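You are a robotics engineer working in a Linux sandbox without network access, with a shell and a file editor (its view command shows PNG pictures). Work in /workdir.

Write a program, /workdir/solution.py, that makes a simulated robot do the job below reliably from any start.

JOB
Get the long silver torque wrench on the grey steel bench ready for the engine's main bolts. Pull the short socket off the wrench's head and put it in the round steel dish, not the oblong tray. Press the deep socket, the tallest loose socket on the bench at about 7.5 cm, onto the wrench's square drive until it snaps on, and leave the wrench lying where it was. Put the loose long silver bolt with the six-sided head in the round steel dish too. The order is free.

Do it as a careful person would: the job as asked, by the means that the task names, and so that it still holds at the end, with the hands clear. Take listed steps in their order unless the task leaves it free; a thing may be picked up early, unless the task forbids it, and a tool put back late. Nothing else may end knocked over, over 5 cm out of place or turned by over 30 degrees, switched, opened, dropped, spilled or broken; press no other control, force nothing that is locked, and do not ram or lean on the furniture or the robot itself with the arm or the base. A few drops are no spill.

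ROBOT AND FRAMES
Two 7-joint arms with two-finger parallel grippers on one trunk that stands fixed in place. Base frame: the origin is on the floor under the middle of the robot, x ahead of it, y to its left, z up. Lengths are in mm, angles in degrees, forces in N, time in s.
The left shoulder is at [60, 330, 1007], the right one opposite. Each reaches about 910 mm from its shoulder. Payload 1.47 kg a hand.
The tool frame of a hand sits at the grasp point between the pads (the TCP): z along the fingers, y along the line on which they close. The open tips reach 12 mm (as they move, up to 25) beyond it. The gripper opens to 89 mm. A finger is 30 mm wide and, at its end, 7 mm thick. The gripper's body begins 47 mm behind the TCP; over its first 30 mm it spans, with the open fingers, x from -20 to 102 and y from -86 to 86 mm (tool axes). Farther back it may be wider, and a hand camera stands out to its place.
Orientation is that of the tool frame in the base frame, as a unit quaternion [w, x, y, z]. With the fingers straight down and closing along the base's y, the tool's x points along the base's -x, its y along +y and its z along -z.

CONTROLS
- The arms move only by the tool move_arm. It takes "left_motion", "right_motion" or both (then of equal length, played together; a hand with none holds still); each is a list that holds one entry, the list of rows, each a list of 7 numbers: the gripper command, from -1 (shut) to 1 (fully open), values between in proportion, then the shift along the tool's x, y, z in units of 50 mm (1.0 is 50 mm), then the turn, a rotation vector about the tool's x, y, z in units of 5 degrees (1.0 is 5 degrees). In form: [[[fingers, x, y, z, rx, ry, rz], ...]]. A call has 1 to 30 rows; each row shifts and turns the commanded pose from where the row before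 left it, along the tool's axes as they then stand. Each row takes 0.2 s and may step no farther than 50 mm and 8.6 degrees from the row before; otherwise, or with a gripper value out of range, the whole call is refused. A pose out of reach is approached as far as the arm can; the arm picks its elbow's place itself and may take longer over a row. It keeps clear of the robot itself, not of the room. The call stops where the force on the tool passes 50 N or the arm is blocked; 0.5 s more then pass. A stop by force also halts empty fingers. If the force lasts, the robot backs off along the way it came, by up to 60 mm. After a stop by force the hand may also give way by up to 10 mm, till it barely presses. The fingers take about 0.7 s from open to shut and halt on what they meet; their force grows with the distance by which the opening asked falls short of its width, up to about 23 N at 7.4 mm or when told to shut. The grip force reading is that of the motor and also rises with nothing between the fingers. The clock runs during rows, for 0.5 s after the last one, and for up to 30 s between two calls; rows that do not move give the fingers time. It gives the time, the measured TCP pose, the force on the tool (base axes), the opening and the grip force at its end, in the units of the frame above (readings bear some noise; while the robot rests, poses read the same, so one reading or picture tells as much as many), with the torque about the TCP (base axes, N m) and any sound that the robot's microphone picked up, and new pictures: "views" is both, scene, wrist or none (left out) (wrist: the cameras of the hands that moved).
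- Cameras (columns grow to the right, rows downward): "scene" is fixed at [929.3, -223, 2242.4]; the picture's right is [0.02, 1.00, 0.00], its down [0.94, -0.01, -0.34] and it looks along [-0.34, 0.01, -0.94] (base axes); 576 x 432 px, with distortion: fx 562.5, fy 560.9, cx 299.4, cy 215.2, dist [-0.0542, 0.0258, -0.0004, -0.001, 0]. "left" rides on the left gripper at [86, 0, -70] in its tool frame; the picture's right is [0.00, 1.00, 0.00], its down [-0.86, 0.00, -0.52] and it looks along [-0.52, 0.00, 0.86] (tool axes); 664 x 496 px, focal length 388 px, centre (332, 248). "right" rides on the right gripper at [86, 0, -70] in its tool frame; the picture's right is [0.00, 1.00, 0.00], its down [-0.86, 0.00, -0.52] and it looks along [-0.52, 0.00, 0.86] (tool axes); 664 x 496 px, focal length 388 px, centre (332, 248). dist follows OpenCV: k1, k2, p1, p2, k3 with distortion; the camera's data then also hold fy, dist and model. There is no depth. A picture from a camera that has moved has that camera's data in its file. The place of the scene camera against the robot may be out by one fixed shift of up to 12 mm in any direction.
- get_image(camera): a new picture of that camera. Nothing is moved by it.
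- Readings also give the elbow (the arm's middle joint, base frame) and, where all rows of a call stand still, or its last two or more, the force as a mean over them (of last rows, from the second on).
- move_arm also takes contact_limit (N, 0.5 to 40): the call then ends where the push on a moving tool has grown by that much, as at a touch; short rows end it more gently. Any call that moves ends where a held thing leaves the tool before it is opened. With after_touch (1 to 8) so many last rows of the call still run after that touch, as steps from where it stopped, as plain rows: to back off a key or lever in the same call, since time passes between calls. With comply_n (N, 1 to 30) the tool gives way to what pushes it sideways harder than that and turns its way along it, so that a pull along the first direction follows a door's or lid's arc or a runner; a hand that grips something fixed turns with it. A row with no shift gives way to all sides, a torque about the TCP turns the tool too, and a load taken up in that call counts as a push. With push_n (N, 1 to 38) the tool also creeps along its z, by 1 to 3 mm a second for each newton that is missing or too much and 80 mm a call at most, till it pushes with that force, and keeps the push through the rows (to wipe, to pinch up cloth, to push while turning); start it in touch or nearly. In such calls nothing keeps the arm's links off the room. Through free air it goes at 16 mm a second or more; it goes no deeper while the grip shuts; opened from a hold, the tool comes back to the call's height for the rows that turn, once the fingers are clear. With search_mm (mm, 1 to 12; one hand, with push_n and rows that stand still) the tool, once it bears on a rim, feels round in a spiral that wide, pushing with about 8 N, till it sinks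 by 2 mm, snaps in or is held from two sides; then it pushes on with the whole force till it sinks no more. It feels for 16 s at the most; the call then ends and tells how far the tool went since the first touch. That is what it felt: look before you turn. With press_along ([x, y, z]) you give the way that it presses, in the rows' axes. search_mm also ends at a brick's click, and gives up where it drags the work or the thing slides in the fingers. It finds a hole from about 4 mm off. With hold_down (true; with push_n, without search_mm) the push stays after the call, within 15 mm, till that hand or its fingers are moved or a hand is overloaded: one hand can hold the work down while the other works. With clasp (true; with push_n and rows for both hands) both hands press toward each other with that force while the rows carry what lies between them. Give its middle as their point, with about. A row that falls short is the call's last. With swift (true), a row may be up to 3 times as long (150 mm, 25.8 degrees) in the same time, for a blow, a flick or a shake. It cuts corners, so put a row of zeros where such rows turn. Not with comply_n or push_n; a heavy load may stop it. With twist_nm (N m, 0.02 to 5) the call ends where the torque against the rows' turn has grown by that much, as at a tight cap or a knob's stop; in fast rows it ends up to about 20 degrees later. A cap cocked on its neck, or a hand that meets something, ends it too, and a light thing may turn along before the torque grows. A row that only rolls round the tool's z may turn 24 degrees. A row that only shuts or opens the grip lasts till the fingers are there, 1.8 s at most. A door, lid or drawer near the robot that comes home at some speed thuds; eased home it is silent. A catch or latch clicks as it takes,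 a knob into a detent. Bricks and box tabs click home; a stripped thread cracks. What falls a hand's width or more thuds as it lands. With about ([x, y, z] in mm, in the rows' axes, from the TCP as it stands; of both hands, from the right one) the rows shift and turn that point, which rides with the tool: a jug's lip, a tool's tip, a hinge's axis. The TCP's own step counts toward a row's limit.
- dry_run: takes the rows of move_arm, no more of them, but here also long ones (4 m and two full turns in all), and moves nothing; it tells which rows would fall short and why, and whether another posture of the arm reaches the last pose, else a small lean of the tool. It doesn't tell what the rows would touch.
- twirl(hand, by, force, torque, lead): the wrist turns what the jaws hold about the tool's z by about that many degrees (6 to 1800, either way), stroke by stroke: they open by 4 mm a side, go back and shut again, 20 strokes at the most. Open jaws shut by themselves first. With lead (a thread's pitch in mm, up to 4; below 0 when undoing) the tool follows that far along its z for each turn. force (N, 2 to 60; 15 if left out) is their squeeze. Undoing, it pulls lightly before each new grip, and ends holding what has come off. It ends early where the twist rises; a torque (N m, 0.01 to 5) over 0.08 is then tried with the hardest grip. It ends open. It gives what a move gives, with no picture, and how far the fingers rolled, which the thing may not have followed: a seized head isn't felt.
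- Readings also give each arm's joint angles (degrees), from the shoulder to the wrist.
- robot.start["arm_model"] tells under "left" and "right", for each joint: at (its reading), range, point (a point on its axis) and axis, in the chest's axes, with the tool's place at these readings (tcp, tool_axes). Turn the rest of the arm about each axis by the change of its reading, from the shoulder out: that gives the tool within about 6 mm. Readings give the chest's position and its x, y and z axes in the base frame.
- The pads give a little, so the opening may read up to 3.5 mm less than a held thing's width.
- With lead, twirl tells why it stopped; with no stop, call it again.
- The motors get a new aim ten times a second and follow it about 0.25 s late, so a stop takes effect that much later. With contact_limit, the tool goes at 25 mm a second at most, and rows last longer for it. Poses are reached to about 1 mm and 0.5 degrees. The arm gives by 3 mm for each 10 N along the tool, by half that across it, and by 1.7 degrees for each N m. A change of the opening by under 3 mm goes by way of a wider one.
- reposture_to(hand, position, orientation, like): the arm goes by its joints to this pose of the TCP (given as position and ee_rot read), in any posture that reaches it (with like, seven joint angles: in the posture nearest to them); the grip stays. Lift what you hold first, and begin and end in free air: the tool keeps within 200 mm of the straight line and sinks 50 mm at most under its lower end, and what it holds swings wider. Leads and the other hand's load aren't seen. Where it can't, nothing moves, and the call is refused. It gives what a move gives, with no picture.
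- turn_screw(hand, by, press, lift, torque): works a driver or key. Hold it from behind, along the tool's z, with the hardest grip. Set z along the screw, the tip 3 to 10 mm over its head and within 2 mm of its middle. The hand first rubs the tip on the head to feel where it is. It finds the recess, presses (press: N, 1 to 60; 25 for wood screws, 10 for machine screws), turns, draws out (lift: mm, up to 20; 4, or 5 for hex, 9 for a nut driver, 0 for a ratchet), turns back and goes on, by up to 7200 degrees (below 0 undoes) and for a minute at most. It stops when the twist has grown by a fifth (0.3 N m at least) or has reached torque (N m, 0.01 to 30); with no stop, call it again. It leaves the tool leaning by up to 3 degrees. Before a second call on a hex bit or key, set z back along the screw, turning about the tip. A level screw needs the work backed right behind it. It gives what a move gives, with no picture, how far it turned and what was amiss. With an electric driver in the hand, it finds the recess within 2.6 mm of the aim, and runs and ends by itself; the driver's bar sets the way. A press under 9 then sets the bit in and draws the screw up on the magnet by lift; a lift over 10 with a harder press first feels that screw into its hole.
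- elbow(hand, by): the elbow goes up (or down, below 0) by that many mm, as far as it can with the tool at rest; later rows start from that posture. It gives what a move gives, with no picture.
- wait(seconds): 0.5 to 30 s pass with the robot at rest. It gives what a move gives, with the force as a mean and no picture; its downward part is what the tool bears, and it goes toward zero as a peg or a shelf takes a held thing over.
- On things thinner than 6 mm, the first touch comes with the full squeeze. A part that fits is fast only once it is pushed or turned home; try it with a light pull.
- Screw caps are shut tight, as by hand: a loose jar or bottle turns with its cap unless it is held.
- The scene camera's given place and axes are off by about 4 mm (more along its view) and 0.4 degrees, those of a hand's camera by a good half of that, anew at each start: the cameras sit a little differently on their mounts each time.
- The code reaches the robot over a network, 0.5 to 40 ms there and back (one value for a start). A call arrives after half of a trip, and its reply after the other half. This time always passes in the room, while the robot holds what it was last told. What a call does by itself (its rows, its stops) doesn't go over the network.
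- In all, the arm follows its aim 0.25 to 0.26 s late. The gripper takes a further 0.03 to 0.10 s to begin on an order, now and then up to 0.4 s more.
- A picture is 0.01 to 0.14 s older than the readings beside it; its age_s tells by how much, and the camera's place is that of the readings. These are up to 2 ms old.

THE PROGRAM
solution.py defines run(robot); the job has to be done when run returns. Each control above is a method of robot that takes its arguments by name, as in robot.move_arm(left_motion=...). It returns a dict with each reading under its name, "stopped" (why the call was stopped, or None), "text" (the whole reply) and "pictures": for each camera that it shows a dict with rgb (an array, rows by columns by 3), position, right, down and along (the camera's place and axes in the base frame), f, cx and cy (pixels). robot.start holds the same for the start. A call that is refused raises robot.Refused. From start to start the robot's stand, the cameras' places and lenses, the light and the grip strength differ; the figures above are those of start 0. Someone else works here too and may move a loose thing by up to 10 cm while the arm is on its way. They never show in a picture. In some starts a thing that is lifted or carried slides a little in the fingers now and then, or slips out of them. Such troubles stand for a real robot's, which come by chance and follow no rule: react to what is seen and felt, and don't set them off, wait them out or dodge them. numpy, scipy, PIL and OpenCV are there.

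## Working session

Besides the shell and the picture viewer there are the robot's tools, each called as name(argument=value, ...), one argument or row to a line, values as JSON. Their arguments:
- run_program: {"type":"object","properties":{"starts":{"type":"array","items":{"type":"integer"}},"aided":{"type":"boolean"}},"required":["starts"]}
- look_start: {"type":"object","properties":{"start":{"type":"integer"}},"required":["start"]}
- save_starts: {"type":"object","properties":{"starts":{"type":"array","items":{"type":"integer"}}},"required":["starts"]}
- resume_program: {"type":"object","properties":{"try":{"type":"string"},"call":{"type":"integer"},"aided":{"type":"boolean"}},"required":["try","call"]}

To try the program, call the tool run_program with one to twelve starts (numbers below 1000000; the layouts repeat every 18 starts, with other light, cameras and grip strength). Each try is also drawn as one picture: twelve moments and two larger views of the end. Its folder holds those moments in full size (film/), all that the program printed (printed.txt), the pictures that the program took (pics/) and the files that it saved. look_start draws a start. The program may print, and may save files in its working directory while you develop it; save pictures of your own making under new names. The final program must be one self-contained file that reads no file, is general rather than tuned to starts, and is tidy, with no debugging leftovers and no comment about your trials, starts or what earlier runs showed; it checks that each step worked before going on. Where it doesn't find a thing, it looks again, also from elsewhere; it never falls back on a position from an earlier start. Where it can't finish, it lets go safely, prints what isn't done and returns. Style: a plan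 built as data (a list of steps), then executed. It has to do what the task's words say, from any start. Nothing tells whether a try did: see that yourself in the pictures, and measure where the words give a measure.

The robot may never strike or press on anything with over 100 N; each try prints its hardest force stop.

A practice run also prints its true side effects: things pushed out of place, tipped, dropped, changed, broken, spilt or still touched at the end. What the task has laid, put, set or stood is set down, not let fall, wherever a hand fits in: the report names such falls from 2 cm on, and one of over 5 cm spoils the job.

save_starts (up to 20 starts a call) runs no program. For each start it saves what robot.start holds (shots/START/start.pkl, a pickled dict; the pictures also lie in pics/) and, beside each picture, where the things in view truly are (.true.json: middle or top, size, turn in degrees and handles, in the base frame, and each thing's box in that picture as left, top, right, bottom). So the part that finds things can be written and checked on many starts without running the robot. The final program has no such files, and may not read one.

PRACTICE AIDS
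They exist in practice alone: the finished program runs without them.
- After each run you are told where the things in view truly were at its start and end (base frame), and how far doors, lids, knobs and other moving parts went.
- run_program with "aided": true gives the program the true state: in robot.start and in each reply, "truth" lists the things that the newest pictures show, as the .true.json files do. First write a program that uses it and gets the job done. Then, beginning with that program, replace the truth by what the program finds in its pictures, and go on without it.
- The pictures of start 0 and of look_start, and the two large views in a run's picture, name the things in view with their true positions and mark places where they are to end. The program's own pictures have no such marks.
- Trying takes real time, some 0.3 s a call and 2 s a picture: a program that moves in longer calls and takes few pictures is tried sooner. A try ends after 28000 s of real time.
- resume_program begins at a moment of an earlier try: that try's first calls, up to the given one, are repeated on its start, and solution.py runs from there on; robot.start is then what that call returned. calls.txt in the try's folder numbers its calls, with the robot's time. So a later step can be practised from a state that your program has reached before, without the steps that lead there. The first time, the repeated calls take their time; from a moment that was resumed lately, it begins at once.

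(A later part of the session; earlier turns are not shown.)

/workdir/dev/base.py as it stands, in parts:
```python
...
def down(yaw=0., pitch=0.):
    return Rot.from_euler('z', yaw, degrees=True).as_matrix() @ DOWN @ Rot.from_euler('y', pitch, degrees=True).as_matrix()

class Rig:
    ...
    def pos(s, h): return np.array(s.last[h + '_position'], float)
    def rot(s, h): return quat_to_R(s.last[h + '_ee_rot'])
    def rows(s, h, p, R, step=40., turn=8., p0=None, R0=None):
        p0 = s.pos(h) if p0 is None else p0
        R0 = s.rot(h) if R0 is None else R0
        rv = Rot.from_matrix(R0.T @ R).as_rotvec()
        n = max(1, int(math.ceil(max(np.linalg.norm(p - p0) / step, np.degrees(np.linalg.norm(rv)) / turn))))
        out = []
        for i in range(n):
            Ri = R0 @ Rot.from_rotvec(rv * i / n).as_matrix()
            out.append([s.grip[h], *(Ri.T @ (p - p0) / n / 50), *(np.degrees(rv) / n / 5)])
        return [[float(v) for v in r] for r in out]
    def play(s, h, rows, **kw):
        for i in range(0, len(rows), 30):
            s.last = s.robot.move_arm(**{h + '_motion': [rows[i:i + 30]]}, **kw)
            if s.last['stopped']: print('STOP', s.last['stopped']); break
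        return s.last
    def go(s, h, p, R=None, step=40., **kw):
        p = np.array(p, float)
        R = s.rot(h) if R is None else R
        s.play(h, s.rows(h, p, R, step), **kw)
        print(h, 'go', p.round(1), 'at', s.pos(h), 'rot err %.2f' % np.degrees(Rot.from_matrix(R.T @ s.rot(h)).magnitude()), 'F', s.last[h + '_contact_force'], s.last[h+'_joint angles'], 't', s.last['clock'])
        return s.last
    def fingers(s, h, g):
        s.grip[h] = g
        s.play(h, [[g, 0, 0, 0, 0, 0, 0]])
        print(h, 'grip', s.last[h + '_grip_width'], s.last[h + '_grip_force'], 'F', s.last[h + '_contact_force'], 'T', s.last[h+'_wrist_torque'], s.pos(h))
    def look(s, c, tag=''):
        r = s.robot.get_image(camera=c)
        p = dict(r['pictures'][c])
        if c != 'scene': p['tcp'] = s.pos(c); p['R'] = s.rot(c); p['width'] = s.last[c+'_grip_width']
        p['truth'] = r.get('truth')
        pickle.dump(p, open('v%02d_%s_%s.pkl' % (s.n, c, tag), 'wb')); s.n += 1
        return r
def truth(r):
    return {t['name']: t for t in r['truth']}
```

run_program(
  starts=[0],
  aided=true,
)

```text
start 0: the program ran to its end; ended at 20 s after 19 calls; force stops 0; side effects: none; picture: runs/002_start0/film.png
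truly, at the start (base frame, mm): torque wrench middle [660.0, -353.0, 818.0], turned -90.0 degrees; spare main bolt middle [569.0, 262.0, 808.0], turned 0.0 degrees; steel parts dish middle [559.0, -415.0, 821.0], turned -90.0 degrees; socket middle [660.0, -200.0, 845.0], turned -90.0 degrees; deep socket middle [570.0, -280.0, 837.0], turned -90.0 degrees
truly, at the end (base frame, mm): torque wrench middle [660.0, -353.0, 818.0], turned -90.0 degrees; spare main bolt middle [569.0, 262.0, 808.0], turned 0.0 degrees; steel parts dish middle [559.0, -415.0, 821.0], turned -90.0 degrees; deep socket middle [570.0, -280.0, 837.0], turned -90.0 degrees; socket middle [660.0, -200.0, 845.0], turned -90.0 degrees; gasket drawer middle [691.0, 175.0, 682.0], slid to 0.0 (shut 0.0, open 360.0); sponge middle [820.0, 410.0, 816.0]; paste brush middle [820.0, 112.0, 805.0], turned -85.0 degrees; cam sprocket middle [900.0, 270.0, 811.0], turned -90.0 degrees; torque setting grip middle [660.0, -591.0, 815.0], turned to 200.0 degrees (shut 0.0, open 300.0); new valve lifter middle [935.0, -250.0, 824.0], turned -90.0 degrees; socket middle [945.0, -370.0, 820.0], turned -90.0 degrees; socket middle [945.0, -420.0, 820.0], turned -90.0 degrees; moly paste tin middle [960.0, -180.0, 814.0], turned -90.0 degrees; main bearing shell middle [936.0, 64.0, 810.0], turned 15.0 degrees; main bearing shell middle [937.0, -30.0, 810.0], turned 0.0 degrees
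truly, parts that move: torque setting grip turns from 0 (shut) to 300 (open) degrees: 200 at the start, 200 to 200 on the way, 200 at the end; fastener drawer slides from 0 (shut) to 360 (open) mm: 0 at the start, 0 to 0 on the way, 0 at the end; gasket drawer slides from 0 (shut) to 360 (open) mm: 0 at the start, 0 to 0 on the way, 0 at the end; ratchet reverse lever turns from -25 (shut) to 25 (open) degrees: -25 at the start, -25 to -25 on the way, -25 at the end
80.0, 837.0], 'size': [26.0, 25.0, 75.0], 'yaw': -90.0, 'tilt': 0, 'foot_top_z': [800.0, 875.0]}, {'name': 'socket', 'centre': [660.0, -200.0, 845.0], 'size': [26.0, 25.0, 40.0], 'yaw': -90.0, 'tilt': 0, 'foot_top_z': [824.0, 865.0]}, {'name': 'torque setting grip', 'centre': [660.0, -591.0, 815.0], 'handles': [[660.0, -600.0, 815.0]], 'moves': 'turns', 'axis': [0.0, 1.0, 0.0], 'pivot': [660.0, -530.0, 815.0], 'now': 200.0, 'shut_open': [0.0, 300.0]}]}
right go [ 640. -280. 1100.] at [ 609.4 -278.5 1099.5] rot err 9.37 F [-0.4, -0.2, 0.1] [-164.1, -50.9, 125.7, 23.0, 42.2, 129.4, 175.0] t 5.8
right go [ 660. -200.  950.] at [ 658.4 -200.2  949. ] rot err 0.28 F [-0.5, -0.1, 0.6] [-124.9, -48.6, 111.4, 78.1, 44.7, 82.3, 168.1] t 8.3
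right go [ 660. -200.  890.] at [ 660.1 -199.9  889.9] rot err 0.28 F [0.0, 0.8, -1.4] [-124.2, -52.6, 113.3, 82.9, 48.6, 76.4, 166.2] t 9.4
right go [ 660. -200.  950.] at [ 659.3 -201.   950.8] rot err 0.38 F [0.4, -0.3, -0.2] [-125.3, -48.5, 111.6, 77.7, 44.5, 82.5, 168.1] t 11.1
right go [ 570. -280.  950.] at [ 574.3 -275.2  950.8] rot err 0.56 F [0.1, 0.1, -0.6] [-107.1, -37.7, 96.8, 105.1, 39.5, 74.2, 158.8] t 12.9
right go [ 570. -280.  900.] at [ 570.  -283.7  899.1] rot err 0.34 F [0.4, -0.5, -0.4] [-108.4, -39.6, 100.9, 111.0, 42.8, 66.9, 156.0] t 14.6
right go [ 600. -280.  960.] at [ 597.9 -279.7  960.5] rot err 0.12 F [0.6, -0.3, 1.0] [-152.7, -57.5, 121.2, 46.8, 39.6, 122.1, 166.5] t 16.1
left go [ 569.  262. 1050.] at [ 569.5  260.2 1047.9] rot err 0.20 F [0.2, 1.0, -0.2] [18.0, 7.1, -11.0, 95.3, 1.5, 77.9, -173.3] t 18.3
left go [569. 262. 880.] at [568.5 264.1 877.9] rot err 0.11 F [0.1, 0.1, -0.4] [16.3, 14.1, -9.5, 114.8, 3.0, 51.4, -174.8] t 19.8
clock: 19.8
left_position: [568.5, 264.1, 877.9]
left_ee_rot: [-0.001, 0.0, 1.0, 0.0]
left_contact_force: [0.1, 0.1, -0.4]
left_wrist_torque: [-0.05, -0.01, 0.01]
left_grip_width: 88.8
left_grip_force: 0.1
left_joint angles: [16.3, 14.1, -9.5, 114.8, 3.0, 51.4, -174.8]
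left_elbow: [177.9, 304.4, 1277.7]
right_position: [597.9, -279.4, 961.6]
right_ee_rot: [-0.259, 0.0, 0.966, 0.001]
right_contact_force: [0.2, 0.2, -0.5]
right_wrist_torque: [0.0, 0.02, -0.01]
right_grip_width: 88.8
right_grip_force: 0.1
right_joint angles: [-153.0, -57.6, 121.3, 46.4, 39.7, 122.4, 166.6]
right_elbow: [313.5, -250.5, 1142.3]
left joints allow a turn about the tool's z of: [0.0, -360.0]
chest position: [-0.0, 0.1, 1007.0]
chest axes: [[1.0, 0.0, 0.0], [0.0, 1.0, 0.0], [0.0, 0.0, 1.0]]
```

```bash
cd /workdir/runs/002_start0; ls -R . | head -60; head -c 3000 printed.txt; cat calls.txt
```

```text
.:
calls.txt
film
film.png
pics
printed.txt
solution.py
v00_right_survey.pkl
v01_right_survey2.pkl
v02_right_short.pkl
v03_right_shortclose.pkl
v04_right_deep.pkl
v05_right_deepclose.pkl
v06_right_deeptop.pkl
v07_left_bolt.pkl
v08_left_boltclose.pkl

./film:
00_0s.png
01_0s.png
02_6s.png
03_6s.png
04_6s.png
05_11s.png
06_11s.png
07_16s.png
08_16s.png
09_16s.png
10_20s.png
11_20s.png

./pics:
000_left.json
000_left.png
000_right.json
000_right.png
000_scene.json
000_scene.png
002_right.json
002_right.png
005_right.json
005_right.png
007_right.json
007_right.png
009_right.json
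009_right.png
013_right.json
013_right.png
015_right.json
015_right.png
018_right.json
018_right.png
020_left.json
020_left.png
022_left.json
022_left.png
/workdir/runs/002_start0 ['.link', 'solution.py', 'printed.txt', 'pics'] True 2
{'torque wrench': {'name': 'torque wrench', 'centre': [660.0, -353.0, 818.0], 'size': [350.0, 44.0, 37.0], 'yaw': -90.0, 'tilt': 0, 'foot_top_z': [800.0, 837.0]}, 'spare main bolt': {'name': 'spare main bolt', 'centre': [569.0, 262.0, 808.0], 'size': [20.0, 20.0, 89.0], 'yaw': 0.0, 'tilt': 86, 'foot_top_z': [793.0, 823.0]}, 'steel parts dish': {'name': 'steel parts dish', 'centre': [559.0, -415.0, 821.0], 'size': [150.0, 146.0, 42.0], 'yaw': -90.0, 'tilt': 0, 'foot_top_z': [800.0, 842.0]}, 'socket': {'name': 'socket', 'centre': [660.0, -200.0, 845.0], 'size': [26.0, 25.0, 40.0], 'yaw': -90.0, 'tilt': 0, 'foot_top_z': [824.0, 865.0]}, 'deep socket': {'name': 'deep socket', 'centre': [570.0, -280.0, 837.0], 'size': [26.0, 25.0, 75.0], 'yaw': -90.0, 'tilt': 0, 'foot_top_z': [800.0, 875.0]}}
right go [ 560. -280. 1100.] at [ 560.  -280.7 1099.9] rot err 0.00 F [-0.4, -0.1, 0.4] [-107.2, -20.1, 98.2, 88.1, 20.0, 89.0, 171.2] t 4.3
{'stopped': None, 'text': 'taken', 'taken': '', 'truth': [{'name': 'torque wrench', 'centre': [660.0, -353.0, 818.0], 'size': [350.0, 44.0, 37.0], 'yaw': -90.0, 'tilt': 0, 'foot_top_z': [800.0, 837.0]}, {'name': 'spare main bolt', 'centre': [569.0, 262.0, 808.0], 'size': [20.0, 20.0, 89.0], 'yaw': 0.0, 'tilt': 86, 'foot_top_z': [793.0, 823.0]}, {'name': 'steel parts dish', 'centre': [559.0, -415.0, 821.0], 'size': [150.0, 146.0, 42.0], 'yaw': -90.0, 'tilt': 0, 'foot_top_z': [800.0, 842.0]}, {'name': 'deep socket', 'centre': [570.0, -280.0, 837.0], 'size': [26.0, 25.0, 75.0], 'yaw': -90.0, 'tilt': 0, 'foot_top_z': [800.0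, 875.0]}, {'name': 'socket', 'centre': [660.0, -200.0, 845.0], 'size': [26.0, 25.0, 40.0], 'yaw': -90.0, 'tilt': 0, 'foot_top_z': [824.0, 865.0]}, {'name': 'torque setting grip', 'centre': [660.0, -591.0, 815.0], 'handles': [[660.0, -600.0, 815.0]], 'moves': 'turns', 'axis': [0.0, 1.0, 0.0], 'pivot': [660.0, -530.0, 815.0], 'now': 200.0, 'shut_open': [0.0, 300.0]}]}
right go [ 640. -280. 1100.] at [ 609.4 -278.5 1099.5] rot err 9.37 F [-0.4, -0.2, 0.1] [-164.1, -50.9, 125.7, 23.0, 42.2, 129.4, 175.0] t 5.8
right go [ 660. -200.  950.] at [ 658.4 -200.2  949. ] rot err 0.28 F [-0.5, -0.1, 0.6] [-124.9, -48.6, 111.4, 78.1, 44.7, 82.3, 168.1] t 8.3
right go [ 660. -200.  890.] at [ 660.1 -199.9  889.9] rot err 0.28 F [0.0, 0.8, -1.4] [-124.2, -52.6, 113.3, 82.9, 48.6, 76.4, 166.2] t 9.4
right go [ 660. -200.  950.] at [ 659.3 -201.   950.8] rot err 0.38 F [0.4, -0.3, -0.2] [-125.3, -48.5, 111.6, 77.7, 44.5, 82.5, 168.1] t 11.1
right go [ 570. -280.  950.] at [ 574.3 -275.2  950.8] rot err 0.56 F [0.1, 0.1, -0.6] [-107.1, -37.7, 96.8, 105.1, 39.5, 74.2, 158.8] t 12.9
right go [ 570. -280.  900.] at [ 570.  -283.7  899.1] rot err 0.34 F [0.4, -0.5, -0.4] [-108.4, -39.6, 100.9, 111.0, 42.8, 66.9, 156.0] t 14.6
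right go [ 600. -280.  960.] at [ 597.9 -279.7  960.5] rot err 0.12 F [0.6, -0.3, 1.0] [-152.7, -57.5, 121.2, 46.8, 39.6, 122.1,1 4.3 s move_arm
2 4.3 s get_image
3 5.8 s move_arm
4 5.8 s get_image
5 8.3 s move_arm
6 8.3 s get_image
7 9.4 s move_arm
8 9.4 s get_image
9 11.1 s move_arm
10 12.9 s move_arm
11 12.9 s get_image
12 14.6 s move_arm
13 14.6 s get_image
14 16.1 s move_arm
15 16.1 s get_image
16 18.3 s move_arm
17 18.3 s get_image
18 19.8 s move_arm
19 19.8 s get_image
```

View /workdir/runs/002_start0/film.png

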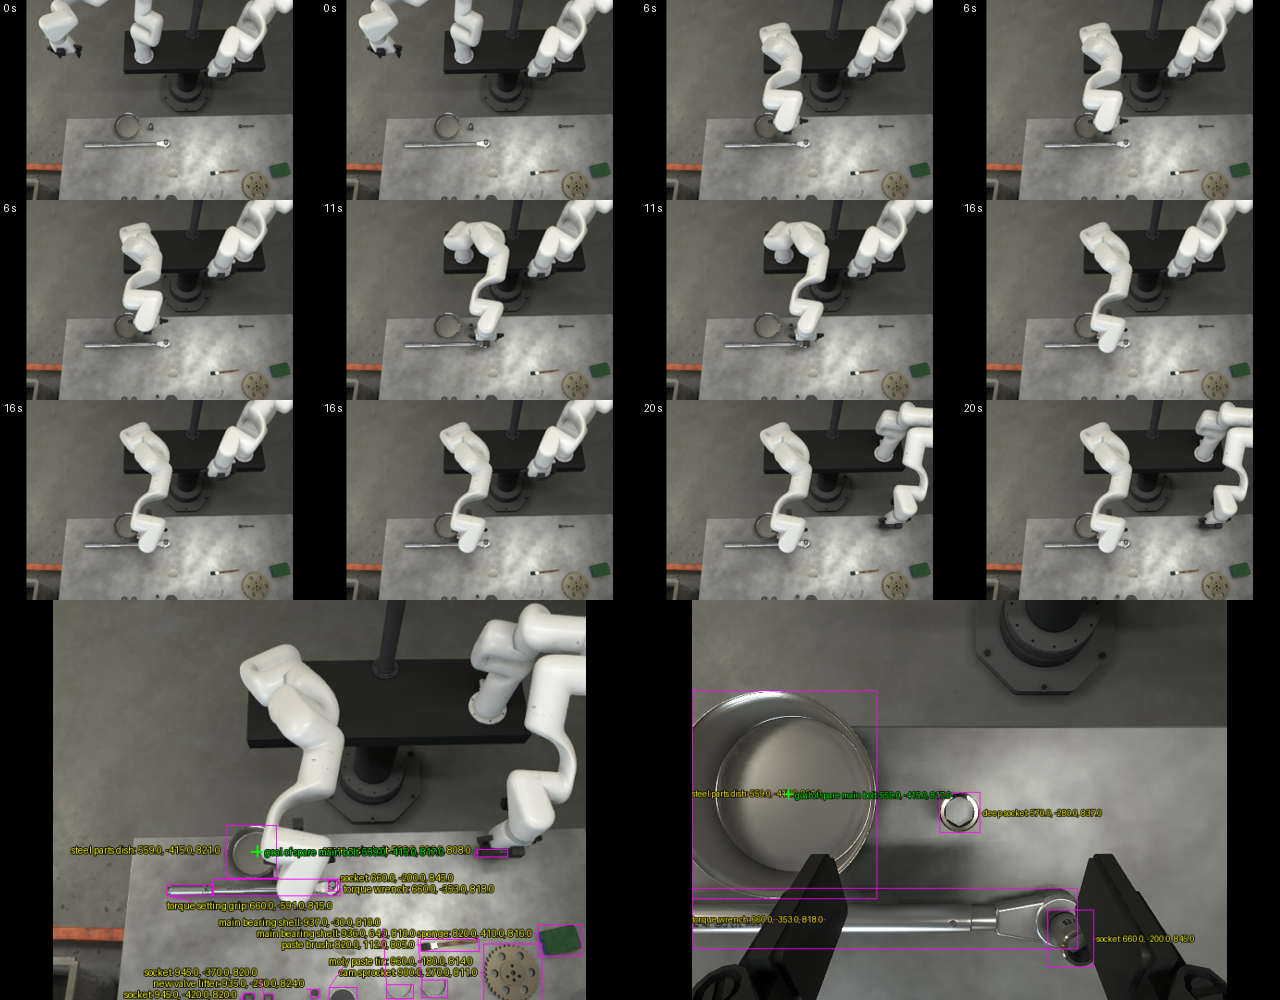

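```bash
cd /workdir; cat > dev/mont.py <<'EOF'
import sys, pickle, numpy as np
from PIL import Image, ImageDraw
def load(f):
    if f.endswith('.pkl'): return Image.fromarray(pickle.load(open(f,'rb'))['rgb'])
    return Image.open(f).convert('RGB')
out=sys.argv[1]; nc=int(sys.argv[2]); fs=sys.argv[3:]
ims=[load(f) for f in fs]
w=max(i.width for i in ims); h=max(i.height for i in ims)
W=Image.new('RGB',(w*nc,h*((len(ims)+nc-1)//nc)))
for k,(i,f) in enumerate(zip(ims,fs)):
    W.paste(i,((k%nc)*w,(k//nc)*h)); ImageDraw.Draw(W).text(((k%nc)*w+3,(k//nc)*h+3),'/'.join(f.split('/')[-2:]),fill=(255,255,0))
W.save(out)
EOF
python3 dev/mont.py /tmp/a.png 2 runs/002_start0/v0[0-3]*.pkl; python3 dev/mont.py /tmp/b.png 2 runs/002_start0/v0[4578]*.pkl
```

```text
(no output)
```

View /tmp/a.png

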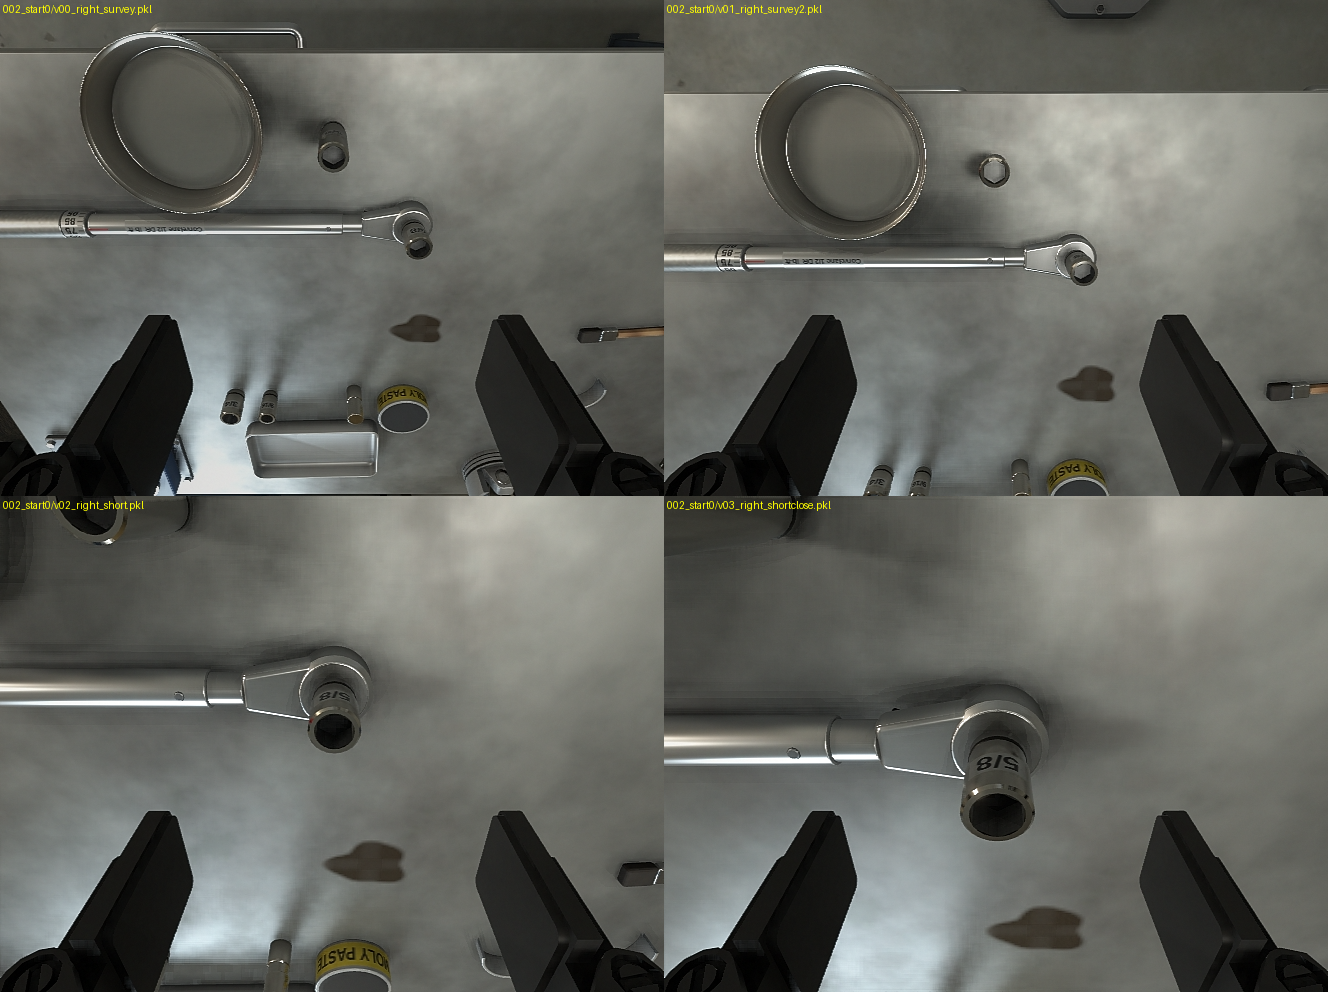

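View /tmp/b.png

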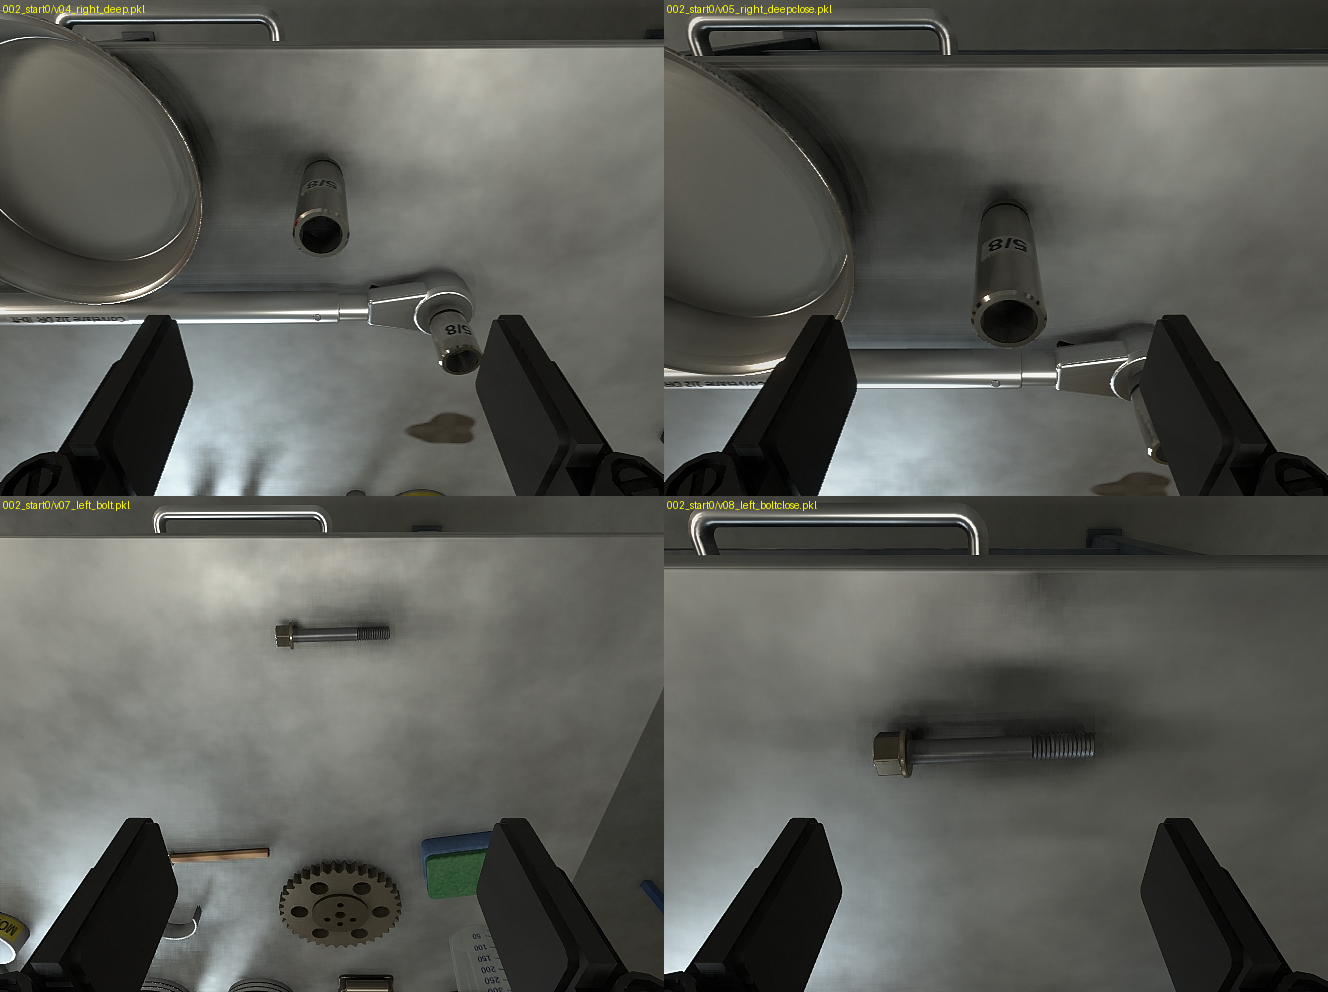

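```bash
cd /workdir && python3 - <<'EOF'
s=open('dev/base.py').read()
s=s.replace("s.n = 0\n","s.n = 0\n        s.cmd = {h: (s.pos(h), s.rot(h)) for h in ('left','right')}\n")
s=s.replace("p0 = s.pos(h) if p0 is None else p0","p0 = s.cmd[h][0] if p0 is None else p0").replace("R0 = s.rot(h) if R0 is None else R0","R0 = s.cmd[h][1] if R0 is None else R0")
s=s.replace("""        R = s.rot(h) if R is None else R
        s.play(h, s.rows(h, p, R, step), **kw)
""","""        R = s.cmd[h][1] if R is None else R
        s.play(h, s.rows(h, p, R, step) + [[s.grip[h],0,0,0,0,0,0]]*kw.pop('still',0), **kw)
        s.cmd[h] = (s.pos(h), s.rot(h)) if s.last['stopped'] else (p, R)
""")
s=s.replace("'F', s.last[h + '_contact_force'], s.last[h+'_joint angles'], 't', s.last['clock'])","'F', s.last[h + '_contact_force'], 'T', s.last[h+'_wrist_torque'], 'w', s.last[h+'_grip_width'], s.last[h+'_joint angles'], 't', s.last['clock'], extra(s.last))")
s+='''
def extra(r):
    known=('clock','left_','right_','chest','left joints','right joints')
    return [l for l in r['text'].split('\\n') if not l.startswith(known)]
'''
open('dev/base.py','w').write(s)
EOF
cat dev/base.py > solution.py; cat >> solution.py <<'EOF'

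def run(robot):
    g = Rig(robot)
    T = truth(robot.start)
    s = np.array(T['socket']['centre']); d = np.array(T['deep socket']['centre']); b = np.array(T['spare main bolt']['centre'])
    g.go('right', [560, -280, 1050], down())
    g.go('right', [s[0], s[1], 920], down(), still=2)
    g.fingers('right', 0.1)
    g.go('right', [s[0], s[1], 852], down(), step=15, still=2)
    g.look('right', 'pre')
    g.fingers('right', -1)
    g.look('right', 'held')
    for z in [853, 854, 855, 856, 858, 860, 863, 866, 870]:
        g.go('right', [s[0], s[1], z], still=3)
    r = g.look('right', 'pulled'); print(r['truth'])
    for z in [866, 860, 856, 852]:
        g.go('right', [s[0], s[1], z], still=3)
    g.fingers('right', 0.1)
    g.go('right', [s[0], s[1], 920], down(), still=2)
    r = g.look('right', 'end'); print(r['truth'])
EOF
```

```text
(no output)
```

run_program(
  starts=[0],
  aided=true,
)

```text
start 0: the program ran to its end; ended at 31 s after 24 calls; force stops 0; side effects: none; picture: runs/003_start0/film.png
truly, at the start (base frame, mm): torque wrench middle [660.0, -353.0, 818.0], turned -90.0 degrees; spare main bolt middle [569.0, 262.0, 808.0], turned 0.0 degrees; steel parts dish middle [559.0, -415.0, 821.0], turned -90.0 degrees; socket middle [660.0, -200.0, 845.0], turned -90.0 degrees; deep socket middle [570.0, -280.0, 837.0], turned -90.0 degrees
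truly, at the end (base frame, mm): torque wrench middle [660.0, -352.0, 818.0], turned -90.0 degrees; spare main bolt middle [569.0, 262.0, 808.0], turned 0.0 degrees; steel parts dish middle [559.0, -415.0, 821.0], turned -90.0 degrees; socket middle [660.0, -199.0, 845.0], turned -90.0 degrees; deep socket middle [570.0, -280.0, 837.0], turned -90.0 degrees; new valve lifter middle [935.0, -250.0, 824.0], turned -90.0 degrees; fastener drawer middle [691.0, -395.0, 682.0], slid to 0.0 (shut 0.0, open 360.0); moly paste tin middle [960.0, -180.0, 814.0], turned -90.0 degrees; main bearing shell middle [937.0, -30.0, 810.0], turned 0.0 degrees; socket middle [945.0, -370.0, 820.0], turned -90.0 degrees; paste brush middle [820.0, 112.0, 805.0], turned -85.0 degrees; socket middle [945.0, -420.0, 820.0], turned -90.0 degrees; main bearing shell middle [936.0, 64.0, 810.0], turned 15.0 degrees; torque setting grip middle [660.0, -590.0, 815.0], turned to 200.0 degrees (shut 0.0, open 300.0); bolt tray middle [1060.0, -310.0, 812.0], turned -88.0 degrees; gasket drawer middle [691.0, 175.0, 682.0], slid to 0.0 (shut 0.0, open 360.0)
truly, parts that move: torque setting grip turns from 0 (shut) to 300 (open) degrees: 200 at the start, 200 to 200 on the way, 200 at the end; fastener drawer slides from 0 (shut) to 360 (open) mm: 0 at the start, 0 to 0 on the way, 0 at the end; gasket drawer slides from 0 (shut) to 360 (open) mm: 0 at the start, 0 to 0 on the way, 0 at the end; ratchet reverse lever turns from -25 (shut) to 25 (open) degrees: -25 at the start, -25 to -25 on the way, -25 at the end
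7.7, -46.0, 119.7, 80.8, 40.2, 76.2, 170.2] t 31.3 []
[{'name': 'torque wrench', 'centre': [660.0, -352.0, 818.0], 'size': [350.0, 44.0, 37.0], 'yaw': -90.0, 'tilt': 0, 'foot_top_z': [800.0, 837.0]}, {'name': 'spare main bolt', 'centre': [569.0, 262.0, 808.0], 'size': [20.0, 20.0, 89.0], 'yaw': 0.0, 'tilt': 86, 'foot_top_z': [793.0, 823.0]}, {'name': 'steel parts dish', 'centre': [559.0, -415.0, 821.0], 'size': [150.0, 146.0, 42.0], 'yaw': -90.0, 'tilt': 0, 'foot_top_z': [800.0, 842.0]}, {'name': 'socket', 'centre': [660.0, -199.0, 845.0], 'size': [26.0, 25.0, 40.0], 'yaw': -90.0, 'tilt': 0, 'foot_top_z': [824.0, 865.0]}, {'name': 'deep socket', 'centre': [570.0, -280.0, 837.0], 'size': [26.0, 25.0, 75.0], 'yaw': -90.0, 'tilt': 0, 'foot_top_z': [800.0, 875.0]}, {'name': 'new valve lifter', 'centre': [935.0, -250.0, 824.0], 'size': [21.0, 21.0, 48.0], 'yaw': -90.0, 'tilt': 0, 'foot_top_z': [800.0, 848.0]}, {'name': 'fastener drawer', 'centre': [691.0, -395.0, 682.0], 'handles': [[487.0, -395.0, 690.0]], 'moves': 'slides', 'axis': [-1.0, 0.0, 0.0], 'now': 0.0, 'shut_open': [0.0, 360.0]}, {'name': 'moly paste tin', 'centre': [960.0, -180.0, 814.0], 'size': [72.0, 72.0, 28.0], 'yaw': -90.0, 'tilt': 0, 'foot_top_z': [800.0, 828.0]}, {'name': 'main bearing shell', 'centre': [937.0, -30.0, 810.0], 'size': [34.0, 67.0, 20.0], 'yaw': 0.0, 'tilt': 0, 'foot_top_z': [800.0, 820.0]}, {'name': 'socket', 'centre': [945.0, -370.0, 820.0], 'size': [24.0, 23.0, 40.0], 'yaw': -90.0, 'tilt': 0, 'foot_top_z': [800.0, 840.0]}, {'name': 'paste brush', 'centre': [820.0, 112.0, 805.0], 'size': [155.0, 20.0, 11.0], 'yaw': -85.0, 'tilt': 3, 'foot_top_z': [800.0, 811.0]}, {'name': 'socket', 'centre': [945.0, -420.0, 820.0], 'size': [30.0, 29.0, 40.0], 'yaw': -90.0, 'tilt': 0, 'foot_top_z': [800.0,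 840.0]}, {'name': 'main bearing shell', 'centre': [936.0, 64.0, 810.0], 'size': [34.0, 67.0, 20.0], 'yaw': 15.0, 'tilt': 0, 'foot_top_z': [800.0, 820.0]}, {'name': 'torque setting grip', 'centre': [660.0, -590.0, 815.0], 'handles': [[660.0, -599.0, 815.0]], 'moves': 'turns', 'axis': [0.0, 1.0, 0.0], 'pivot': [660.0, -529.0, 815.0], 'now': 200.0, 'shut_open': [0.0, 300.0]}, {'name': 'bolt tray', 'centre': [1060.0, -310.0, 812.0], 'size': [200.0, 120.0, 25.0], 'yaw': -88.0, 'tilt': 0, 'foot_top_z': [800.0, 825.0]}, {'name': 'gasket drawer', 'centre': [691.0, 175.0, 682.0], 'handles': [[487.0, 175.0, 690.0]], 'moves': 'slides', 'axis': [-1.0, 0.0, 0.0], 'now': 0.0, 'shut_open': [0.0, 360.0]}]
```

```bash
cd /workdir; d=$(ls -d runs/*|tail -1); cat $d/printed.txt; python3 dev/mont.py /tmp/a.png 2 $d/v*.pkl
```

```text
right go [ 560. -280. 1050.] at [ 560.1 -281.3 1050. ] rot err 0.00 F [-0.4, -0.1, 0.4] T [0.01, -0.02, 0.0] w 88.8 [-104.1, -19.0, 98.3, 97.3, 19.1, 80.4, 171.5] t 4.3 []
right go [ 660. -200.  920.] at [ 660.1 -197.6  919.4] rot err 0.00 F [0.5, 0.7, 0.0] T [-0.02, -0.01, 0.0] w 88.8 [-127.5, -45.9, 119.8, 81.1, 40.0, 75.9, 170.4] t 7.0 []
right grip 48.7 0.1 F [-0.1, -0.3, 0.3] T [-0.05, 0.01, 0.01] [ 660.1 -197.6  919.3]
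right go [ 660. -200.  852.] at [ 659.9 -198.9  850.4] rot err 0.00 F [0.6, 0.0, 0.5] T [0.03, 0.02, 0.01] w 48.7 [-127.0, -50.8, 121.8, 86.1, 45.0, 68.7, 167.4] t 10.0 []
right grip 25.1 23.1 F [-0.9, -1.4, 0.1] T [-0.03, -0.01, 0.0] [ 659.8 -199.7  850.5]
right go [ 660. -200.  853.] at [ 659.7 -199.6  850.5] rot err 0.00 F [1.2, -2.4, -3.7] T [-0.03, -0.03, 0.01] w 25.1 [-127.0, -50.8, 121.7, 86.1, 45.0, 68.7, 167.3] t 12.8 []
right go [ 660. -200.  854.] at [ 659.3 -199.5  850.5] rot err 0.16 F [-0.6, -0.5, -7.1] T [-0.01, 0.02, 0.01] w 25.1 [-127.0, -50.8, 121.7, 86.1, 45.0, 68.8, 167.3] t 14.2 []
right go [ 660. -200.  855.] at [ 660.4 -199.7  851.7] rot err 0.11 F [0.6, -0.3, -8.0] T [0.06, -0.01, 0.03] w 25.1 [-127.2, -50.8, 121.7, 85.8, 45.1, 69.0, 167.3] t 15.5 []
right go [ 660. -200.  856.] at [ 660.  -199.6  852.6] rot err 0.23 F [-0.2, 1.0, -7.9] T [0.08, -0.02, -0.02] w 25.1 [-127.1, -50.7, 121.6, 86.0, 45.1, 69.0, 167.2] t 16.8 []
right go [ 660. -200.  858.] at [ 660.1 -199.9  854.6] rot err 0.46 F [0.2, -0.8, -8.7] T [0.24, -0.04, 0.01] w 25.1 [-127.8, -49.6, 122.8, 86.1, 43.9, 68.6, 167.7] t 18.1 []
right go [ 660. -200.  860.] at [ 659.8 -200.2  856.9] rot err 0.69 F [0.1, -1.6, -8.8] T [0.39, -0.01, -0.01] w 25.1 [-127.8, -49.4, 122.7, 86.1, 44.0, 68.8, 167.6] t 19.4 []
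right go [ 660. -200.  863.] at [ 659.7 -198.8  859.1] rot err 0.80 F [-0.1, -1.0, -8.6] T [0.44, -0.01, -0.01] w 25.1 [-127.7, -49.2, 122.6, 86.0, 43.9, 69.1, 167.7] t 20.7 []
right go [ 660. -200.  866.] at [ 660.1 -199.1  861.8] rot err 0.92 F [-0.1, 1.7, -9.4] T [0.5, 0.02, -0.01] w 25.1 [-127.8, -49.1, 122.5, 85.7, 43.9, 69.4, 167.7] t 22.1 []
right go [ 660. -200.  870.] at [ 660.3 -199.5  868.8] rot err 0.49 F [-0.9, -0.7, -10.4] T [0.8, 0.02, -0.01] w 25.6 [-127.6, -48.9, 121.8, 85.1, 43.3, 70.4, 168.2] t 23.5 []
[{'name': 'torque wrench', 'centre': [660.0, -351.0, 830.0], 'size': [350.0, 44.0, 37.0], 'yaw': -90.0, 'tilt': 2, 'foot_top_z': [804.0, 856.0]}, {'name': 'spare main bolt', 'centre': [569.0, 262.0, 808.0], 'size': [20.0, 20.0, 89.0], 'yaw': 0.0, 'tilt': 86, 'foot_top_z': [793.0, 823.0]}, {'name': 'steel parts dish', 'centre': [559.0, -415.0, 821.0], 'size': [150.0, 146.0, 42.0], 'yaw': -90.0, 'tilt': 0, 'foot_top_z': [800.0, 842.0]}, {'name': 'socket', 'centre': [661.0, -199.0, 862.0], 'size': [26.0, 25.0, 40.0], 'yaw': -90.0, 'tilt': 2, 'foot_top_z': [842.0, 883.0]}, {'name': 'ratchet reverse lever', 'centre': [658.0, -234.0, 821.0], 'handles': [[654.0, -241.0, 820.0]], 'moves': 'turns', 'axis': [0.0, -0.04, 1.0], 'pivot': [660.0, -228.0, 822.0], 'now': -25.0, 'shut_open': [-25.0, 25.0]}, {'name': 'deep socket', 'centre': [570.0, -280.0, 837.0], 'size': [26.0, 25.0, 75.0], 'yaw': -90.0, 'tilt': 0, 'foot_top_z': [800.0, 875.0]}, {'name': 'fastener drawer', 'centre': [691.0, -395.0, 682.0], 'handles': [[487.0, -395.0, 690.0]], 'moves': 'slides', 'axis': [-1.0, 0.0, 0.0], 'now': 0.0, 'shut_open': [0.0, 360.0]}, {'name': 'new valve lifter', 'centre': [935.0, -250.0, 824.0], 'size': [21.0, 21.0, 48.0], 'yaw': -90.0, 'tilt': 0, 'foot_top_z': [800.0, 848.0]},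 {'name': 'moly paste tin', 'centre': [960.0, -180.0, 814.0], 'size': [72.0, 72.0, 28.0], 'yaw': -90.0, 'tilt': 0, 'foot_top_z': [800.0, 828.0]}, {'name': 'main bearing shell', 'centre': [937.0, -30.0, 810.0], 'size': [34.0, 67.0, 20.0], 'yaw': 0.0, 'tilt': 0, 'foot_top_z': [800.0, 820.0]}, {'name': 'socket', 'centre': [945.0, -370.0, 820.0], 'size': [24.0, 23.0, 40.0], 'yaw': -90.0, 'tilt': 0, 'foot_top_z': [800.0, 840.0]}, {'name': 'paste brush', 'centre': [820.0, 112.0, 805.0], 'size': [155.0, 20.0, 11.0], 'yaw': -85.0, 'tilt': 3, 'foot_top_z': [800.0, 811.0]}, {'name': 'socket', 'centre': [945.0, -420.0, 820.0], 'size': [30.0, 29.0, 40.0], 'yaw': -90.0, 'tilt': 0, 'foot_top_z': [800.0, 840.0]}, {'name': 'main bearing shell', 'centre': [936.0, 64.0, 810.0], 'size': [34.0, 67.0, 20.0], 'yaw': 15.0, 'tilt': 0, 'foot_top_z': [800.0, 820.0]}, {'name': 'torque setting grip', 'centre': [660.0, -589.0, 817.0], 'handles': [[660.0, -598.0, 816.0]], 'moves': 'turns', 'axis': [0.0, 1.0, 0.04], 'pivot': [660.0, -528.0, 819.0], 'now': 200.0, 'shut_open': [0.0, 300.0]}, {'name': 'bolt tray', 'centre': [1060.0, -310.0, 812.0], 'size': [200.0, 120.0, 25.0], 'yaw': -88.0, 'tilt': 0, 'foot_top_z': [800.0, 825.0]}]
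right go [ 660. -200.  866.] at [ 660.8 -198.9  865.5] rot err 0.28 F [-0.7, 2.0, -8.3] T [0.47, 0.01, 0.07] w 26.0 [-127.4, -49.5, 121.8, 84.8, 43.2, 70.2, 168.5] t 24.8 []
right go [ 660. -200.  860.] at [ 659.8 -199.8  859. ] rot err 0.43 F [-1.0, -0.1, -7.5] T [-0.03, -0.01, -0.04] w 25.6 [-127.3, -50.0, 121.8, 85.4, 43.7, 69.5, 168.2] t 26.1 []
right go [ 660. -200.  856.] at [ 659.8 -199.1  854.5] rot err 0.51 F [-0.1, 0.6, -7.3] T [-0.1, 0.0, 0.0] w 25.3 [-127.2, -50.3, 122.0, 85.6, 43.9, 69.1, 168.0] t 27.4 []
right go [ 660. -200.  852.] at [ 660.2 -199.7  851.3] rot err 0.51 F [0.0, 0.7, -7.1] T [-0.21, 0.0, -0.03] w 25.3 [-127.3, -50.6, 122.1, 85.7, 44.2, 68.8, 167.9] t 28.8 []
right grip 48.7 0.0 F [0.0, 0.8, 0.7] T [0.0, 0.01, 0.03] [ 660.2 -199.8  851.4]
right go [ 660. -200.  920.] at [ 660.2 -199.   919.8] rot err 0.16 F [0.1, -0.5, -0.1] T [0.0, -0.03, -0.01] w 48.7 [-127.7, -46.0, 119.7, 80.8, 40.2, 76.2, 170.2] t 31.3 []
[{'name': 'torque wrench', 'centre': [660.0, -352.0, 818.0], 'size': [350.0, 44.0, 37.0], 'yaw': -90.0, 'tilt': 0, 'foot_top_z': [800.0, 837.0]}, {'name': 'spare main bolt', 'centre': [569.0, 262.0, 808.0], 'size': [20.0, 20.0, 89.0], 'yaw': 0.0, 'tilt': 86, 'foot_top_z': [793.0, 823.0]}, {'name': 'steel parts dish', 'centre': [559.0, -415.0, 821.0], 'size': [150.0, 146.0, 42.0], 'yaw': -90.0, 'tilt': 0, 'foot_top_z': [800.0, 842.0]}, {'name': 'socket', 'centre': [660.0, -199.0, 845.0], 'size': [26.0, 25.0, 40.0], 'yaw': -90.0, 'tilt': 0, 'foot_top_z': [824.0, 865.0]}, {'name': 'deep socket', 'centre': [570.0, -280.0, 837.0], 'size': [26.0, 25.0, 75.0], 'yaw': -90.0, 'tilt': 0, 'foot_top_z': [800.0, 875.0]}, {'name': 'new valve lifter', 'centre': [935.0, -250.0, 824.0], 'size': [21.0, 21.0, 48.0], 'yaw': -90.0, 'tilt': 0, 'foot_top_z':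 [800.0, 848.0]}, {'name': 'fastener drawer', 'centre': [691.0, -395.0, 682.0], 'handles': [[487.0, -395.0, 690.0]], 'moves': 'slides', 'axis': [-1.0, 0.0, 0.0], 'now': 0.0, 'shut_open': [0.0, 360.0]}, {'name': 'moly paste tin', 'centre': [960.0, -180.0, 814.0], 'size': [72.0, 72.0, 28.0], 'yaw': -90.0, 'tilt': 0, 'foot_top_z': [800.0, 828.0]}, {'name': 'main bearing shell', 'centre': [937.0, -30.0, 810.0], 'size': [34.0, 67.0, 20.0], 'yaw': 0.0, 'tilt': 0, 'foot_top_z': [800.0, 820.0]}, {'name': 'socket', 'centre': [945.0, -370.0, 820.0], 'size': [24.0, 23.0, 40.0], 'yaw': -90.0, 'tilt': 0, 'foot_top_z': [800.0, 840.0]}, {'name': 'paste brush', 'centre': [820.0, 112.0, 805.0], 'size': [155.0, 20.0, 11.0], 'yaw': -85.0, 'tilt': 3, 'foot_top_z': [800.0, 811.0]}, {'name': 'socket', 'centre': [945.0, -420.0, 820.0], 'size': [30.0, 29.0, 40.0], 'yaw': -90.0, 'tilt': 0, 'foot_top_z': [800.0, 840.0]}, {'name': 'main bearing shell', 'centre': [936.0, 64.0, 810.0], 'size': [34.0, 67.0, 20.0], 'yaw': 15.0, 'tilt': 0, 'foot_top_z': [800.0, 820.0]}, {'name': 'torque setting grip', 'centre': [660.0, -590.0, 815.0], 'handles': [[660.0, -599.0, 815.0]], 'moves': 'turns', 'axis': [0.0, 1.0, 0.0], 'pivot': [660.0, -529.0, 815.0], 'now': 200.0, 'shut_open': [0.0, 300.0]}, {'name': 'bolt tray', 'centre': [1060.0, -310.0, 812.0], 'size': [200.0, 120.0, 25.0], 'yaw': -88.0, 'tilt': 0, 'foot_top_z': [800.0, 825.0]}, {'name': 'gasket drawer', 'centre': [691.0, 175.0, 682.0], 'handles': [[487.0, 175.0, 690.0]], 'moves': 'slides', 'axis': [-1.0, 0.0, 0.0], 'now': 0.0, 'shut_open': [0.0, 360.0]}]
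```

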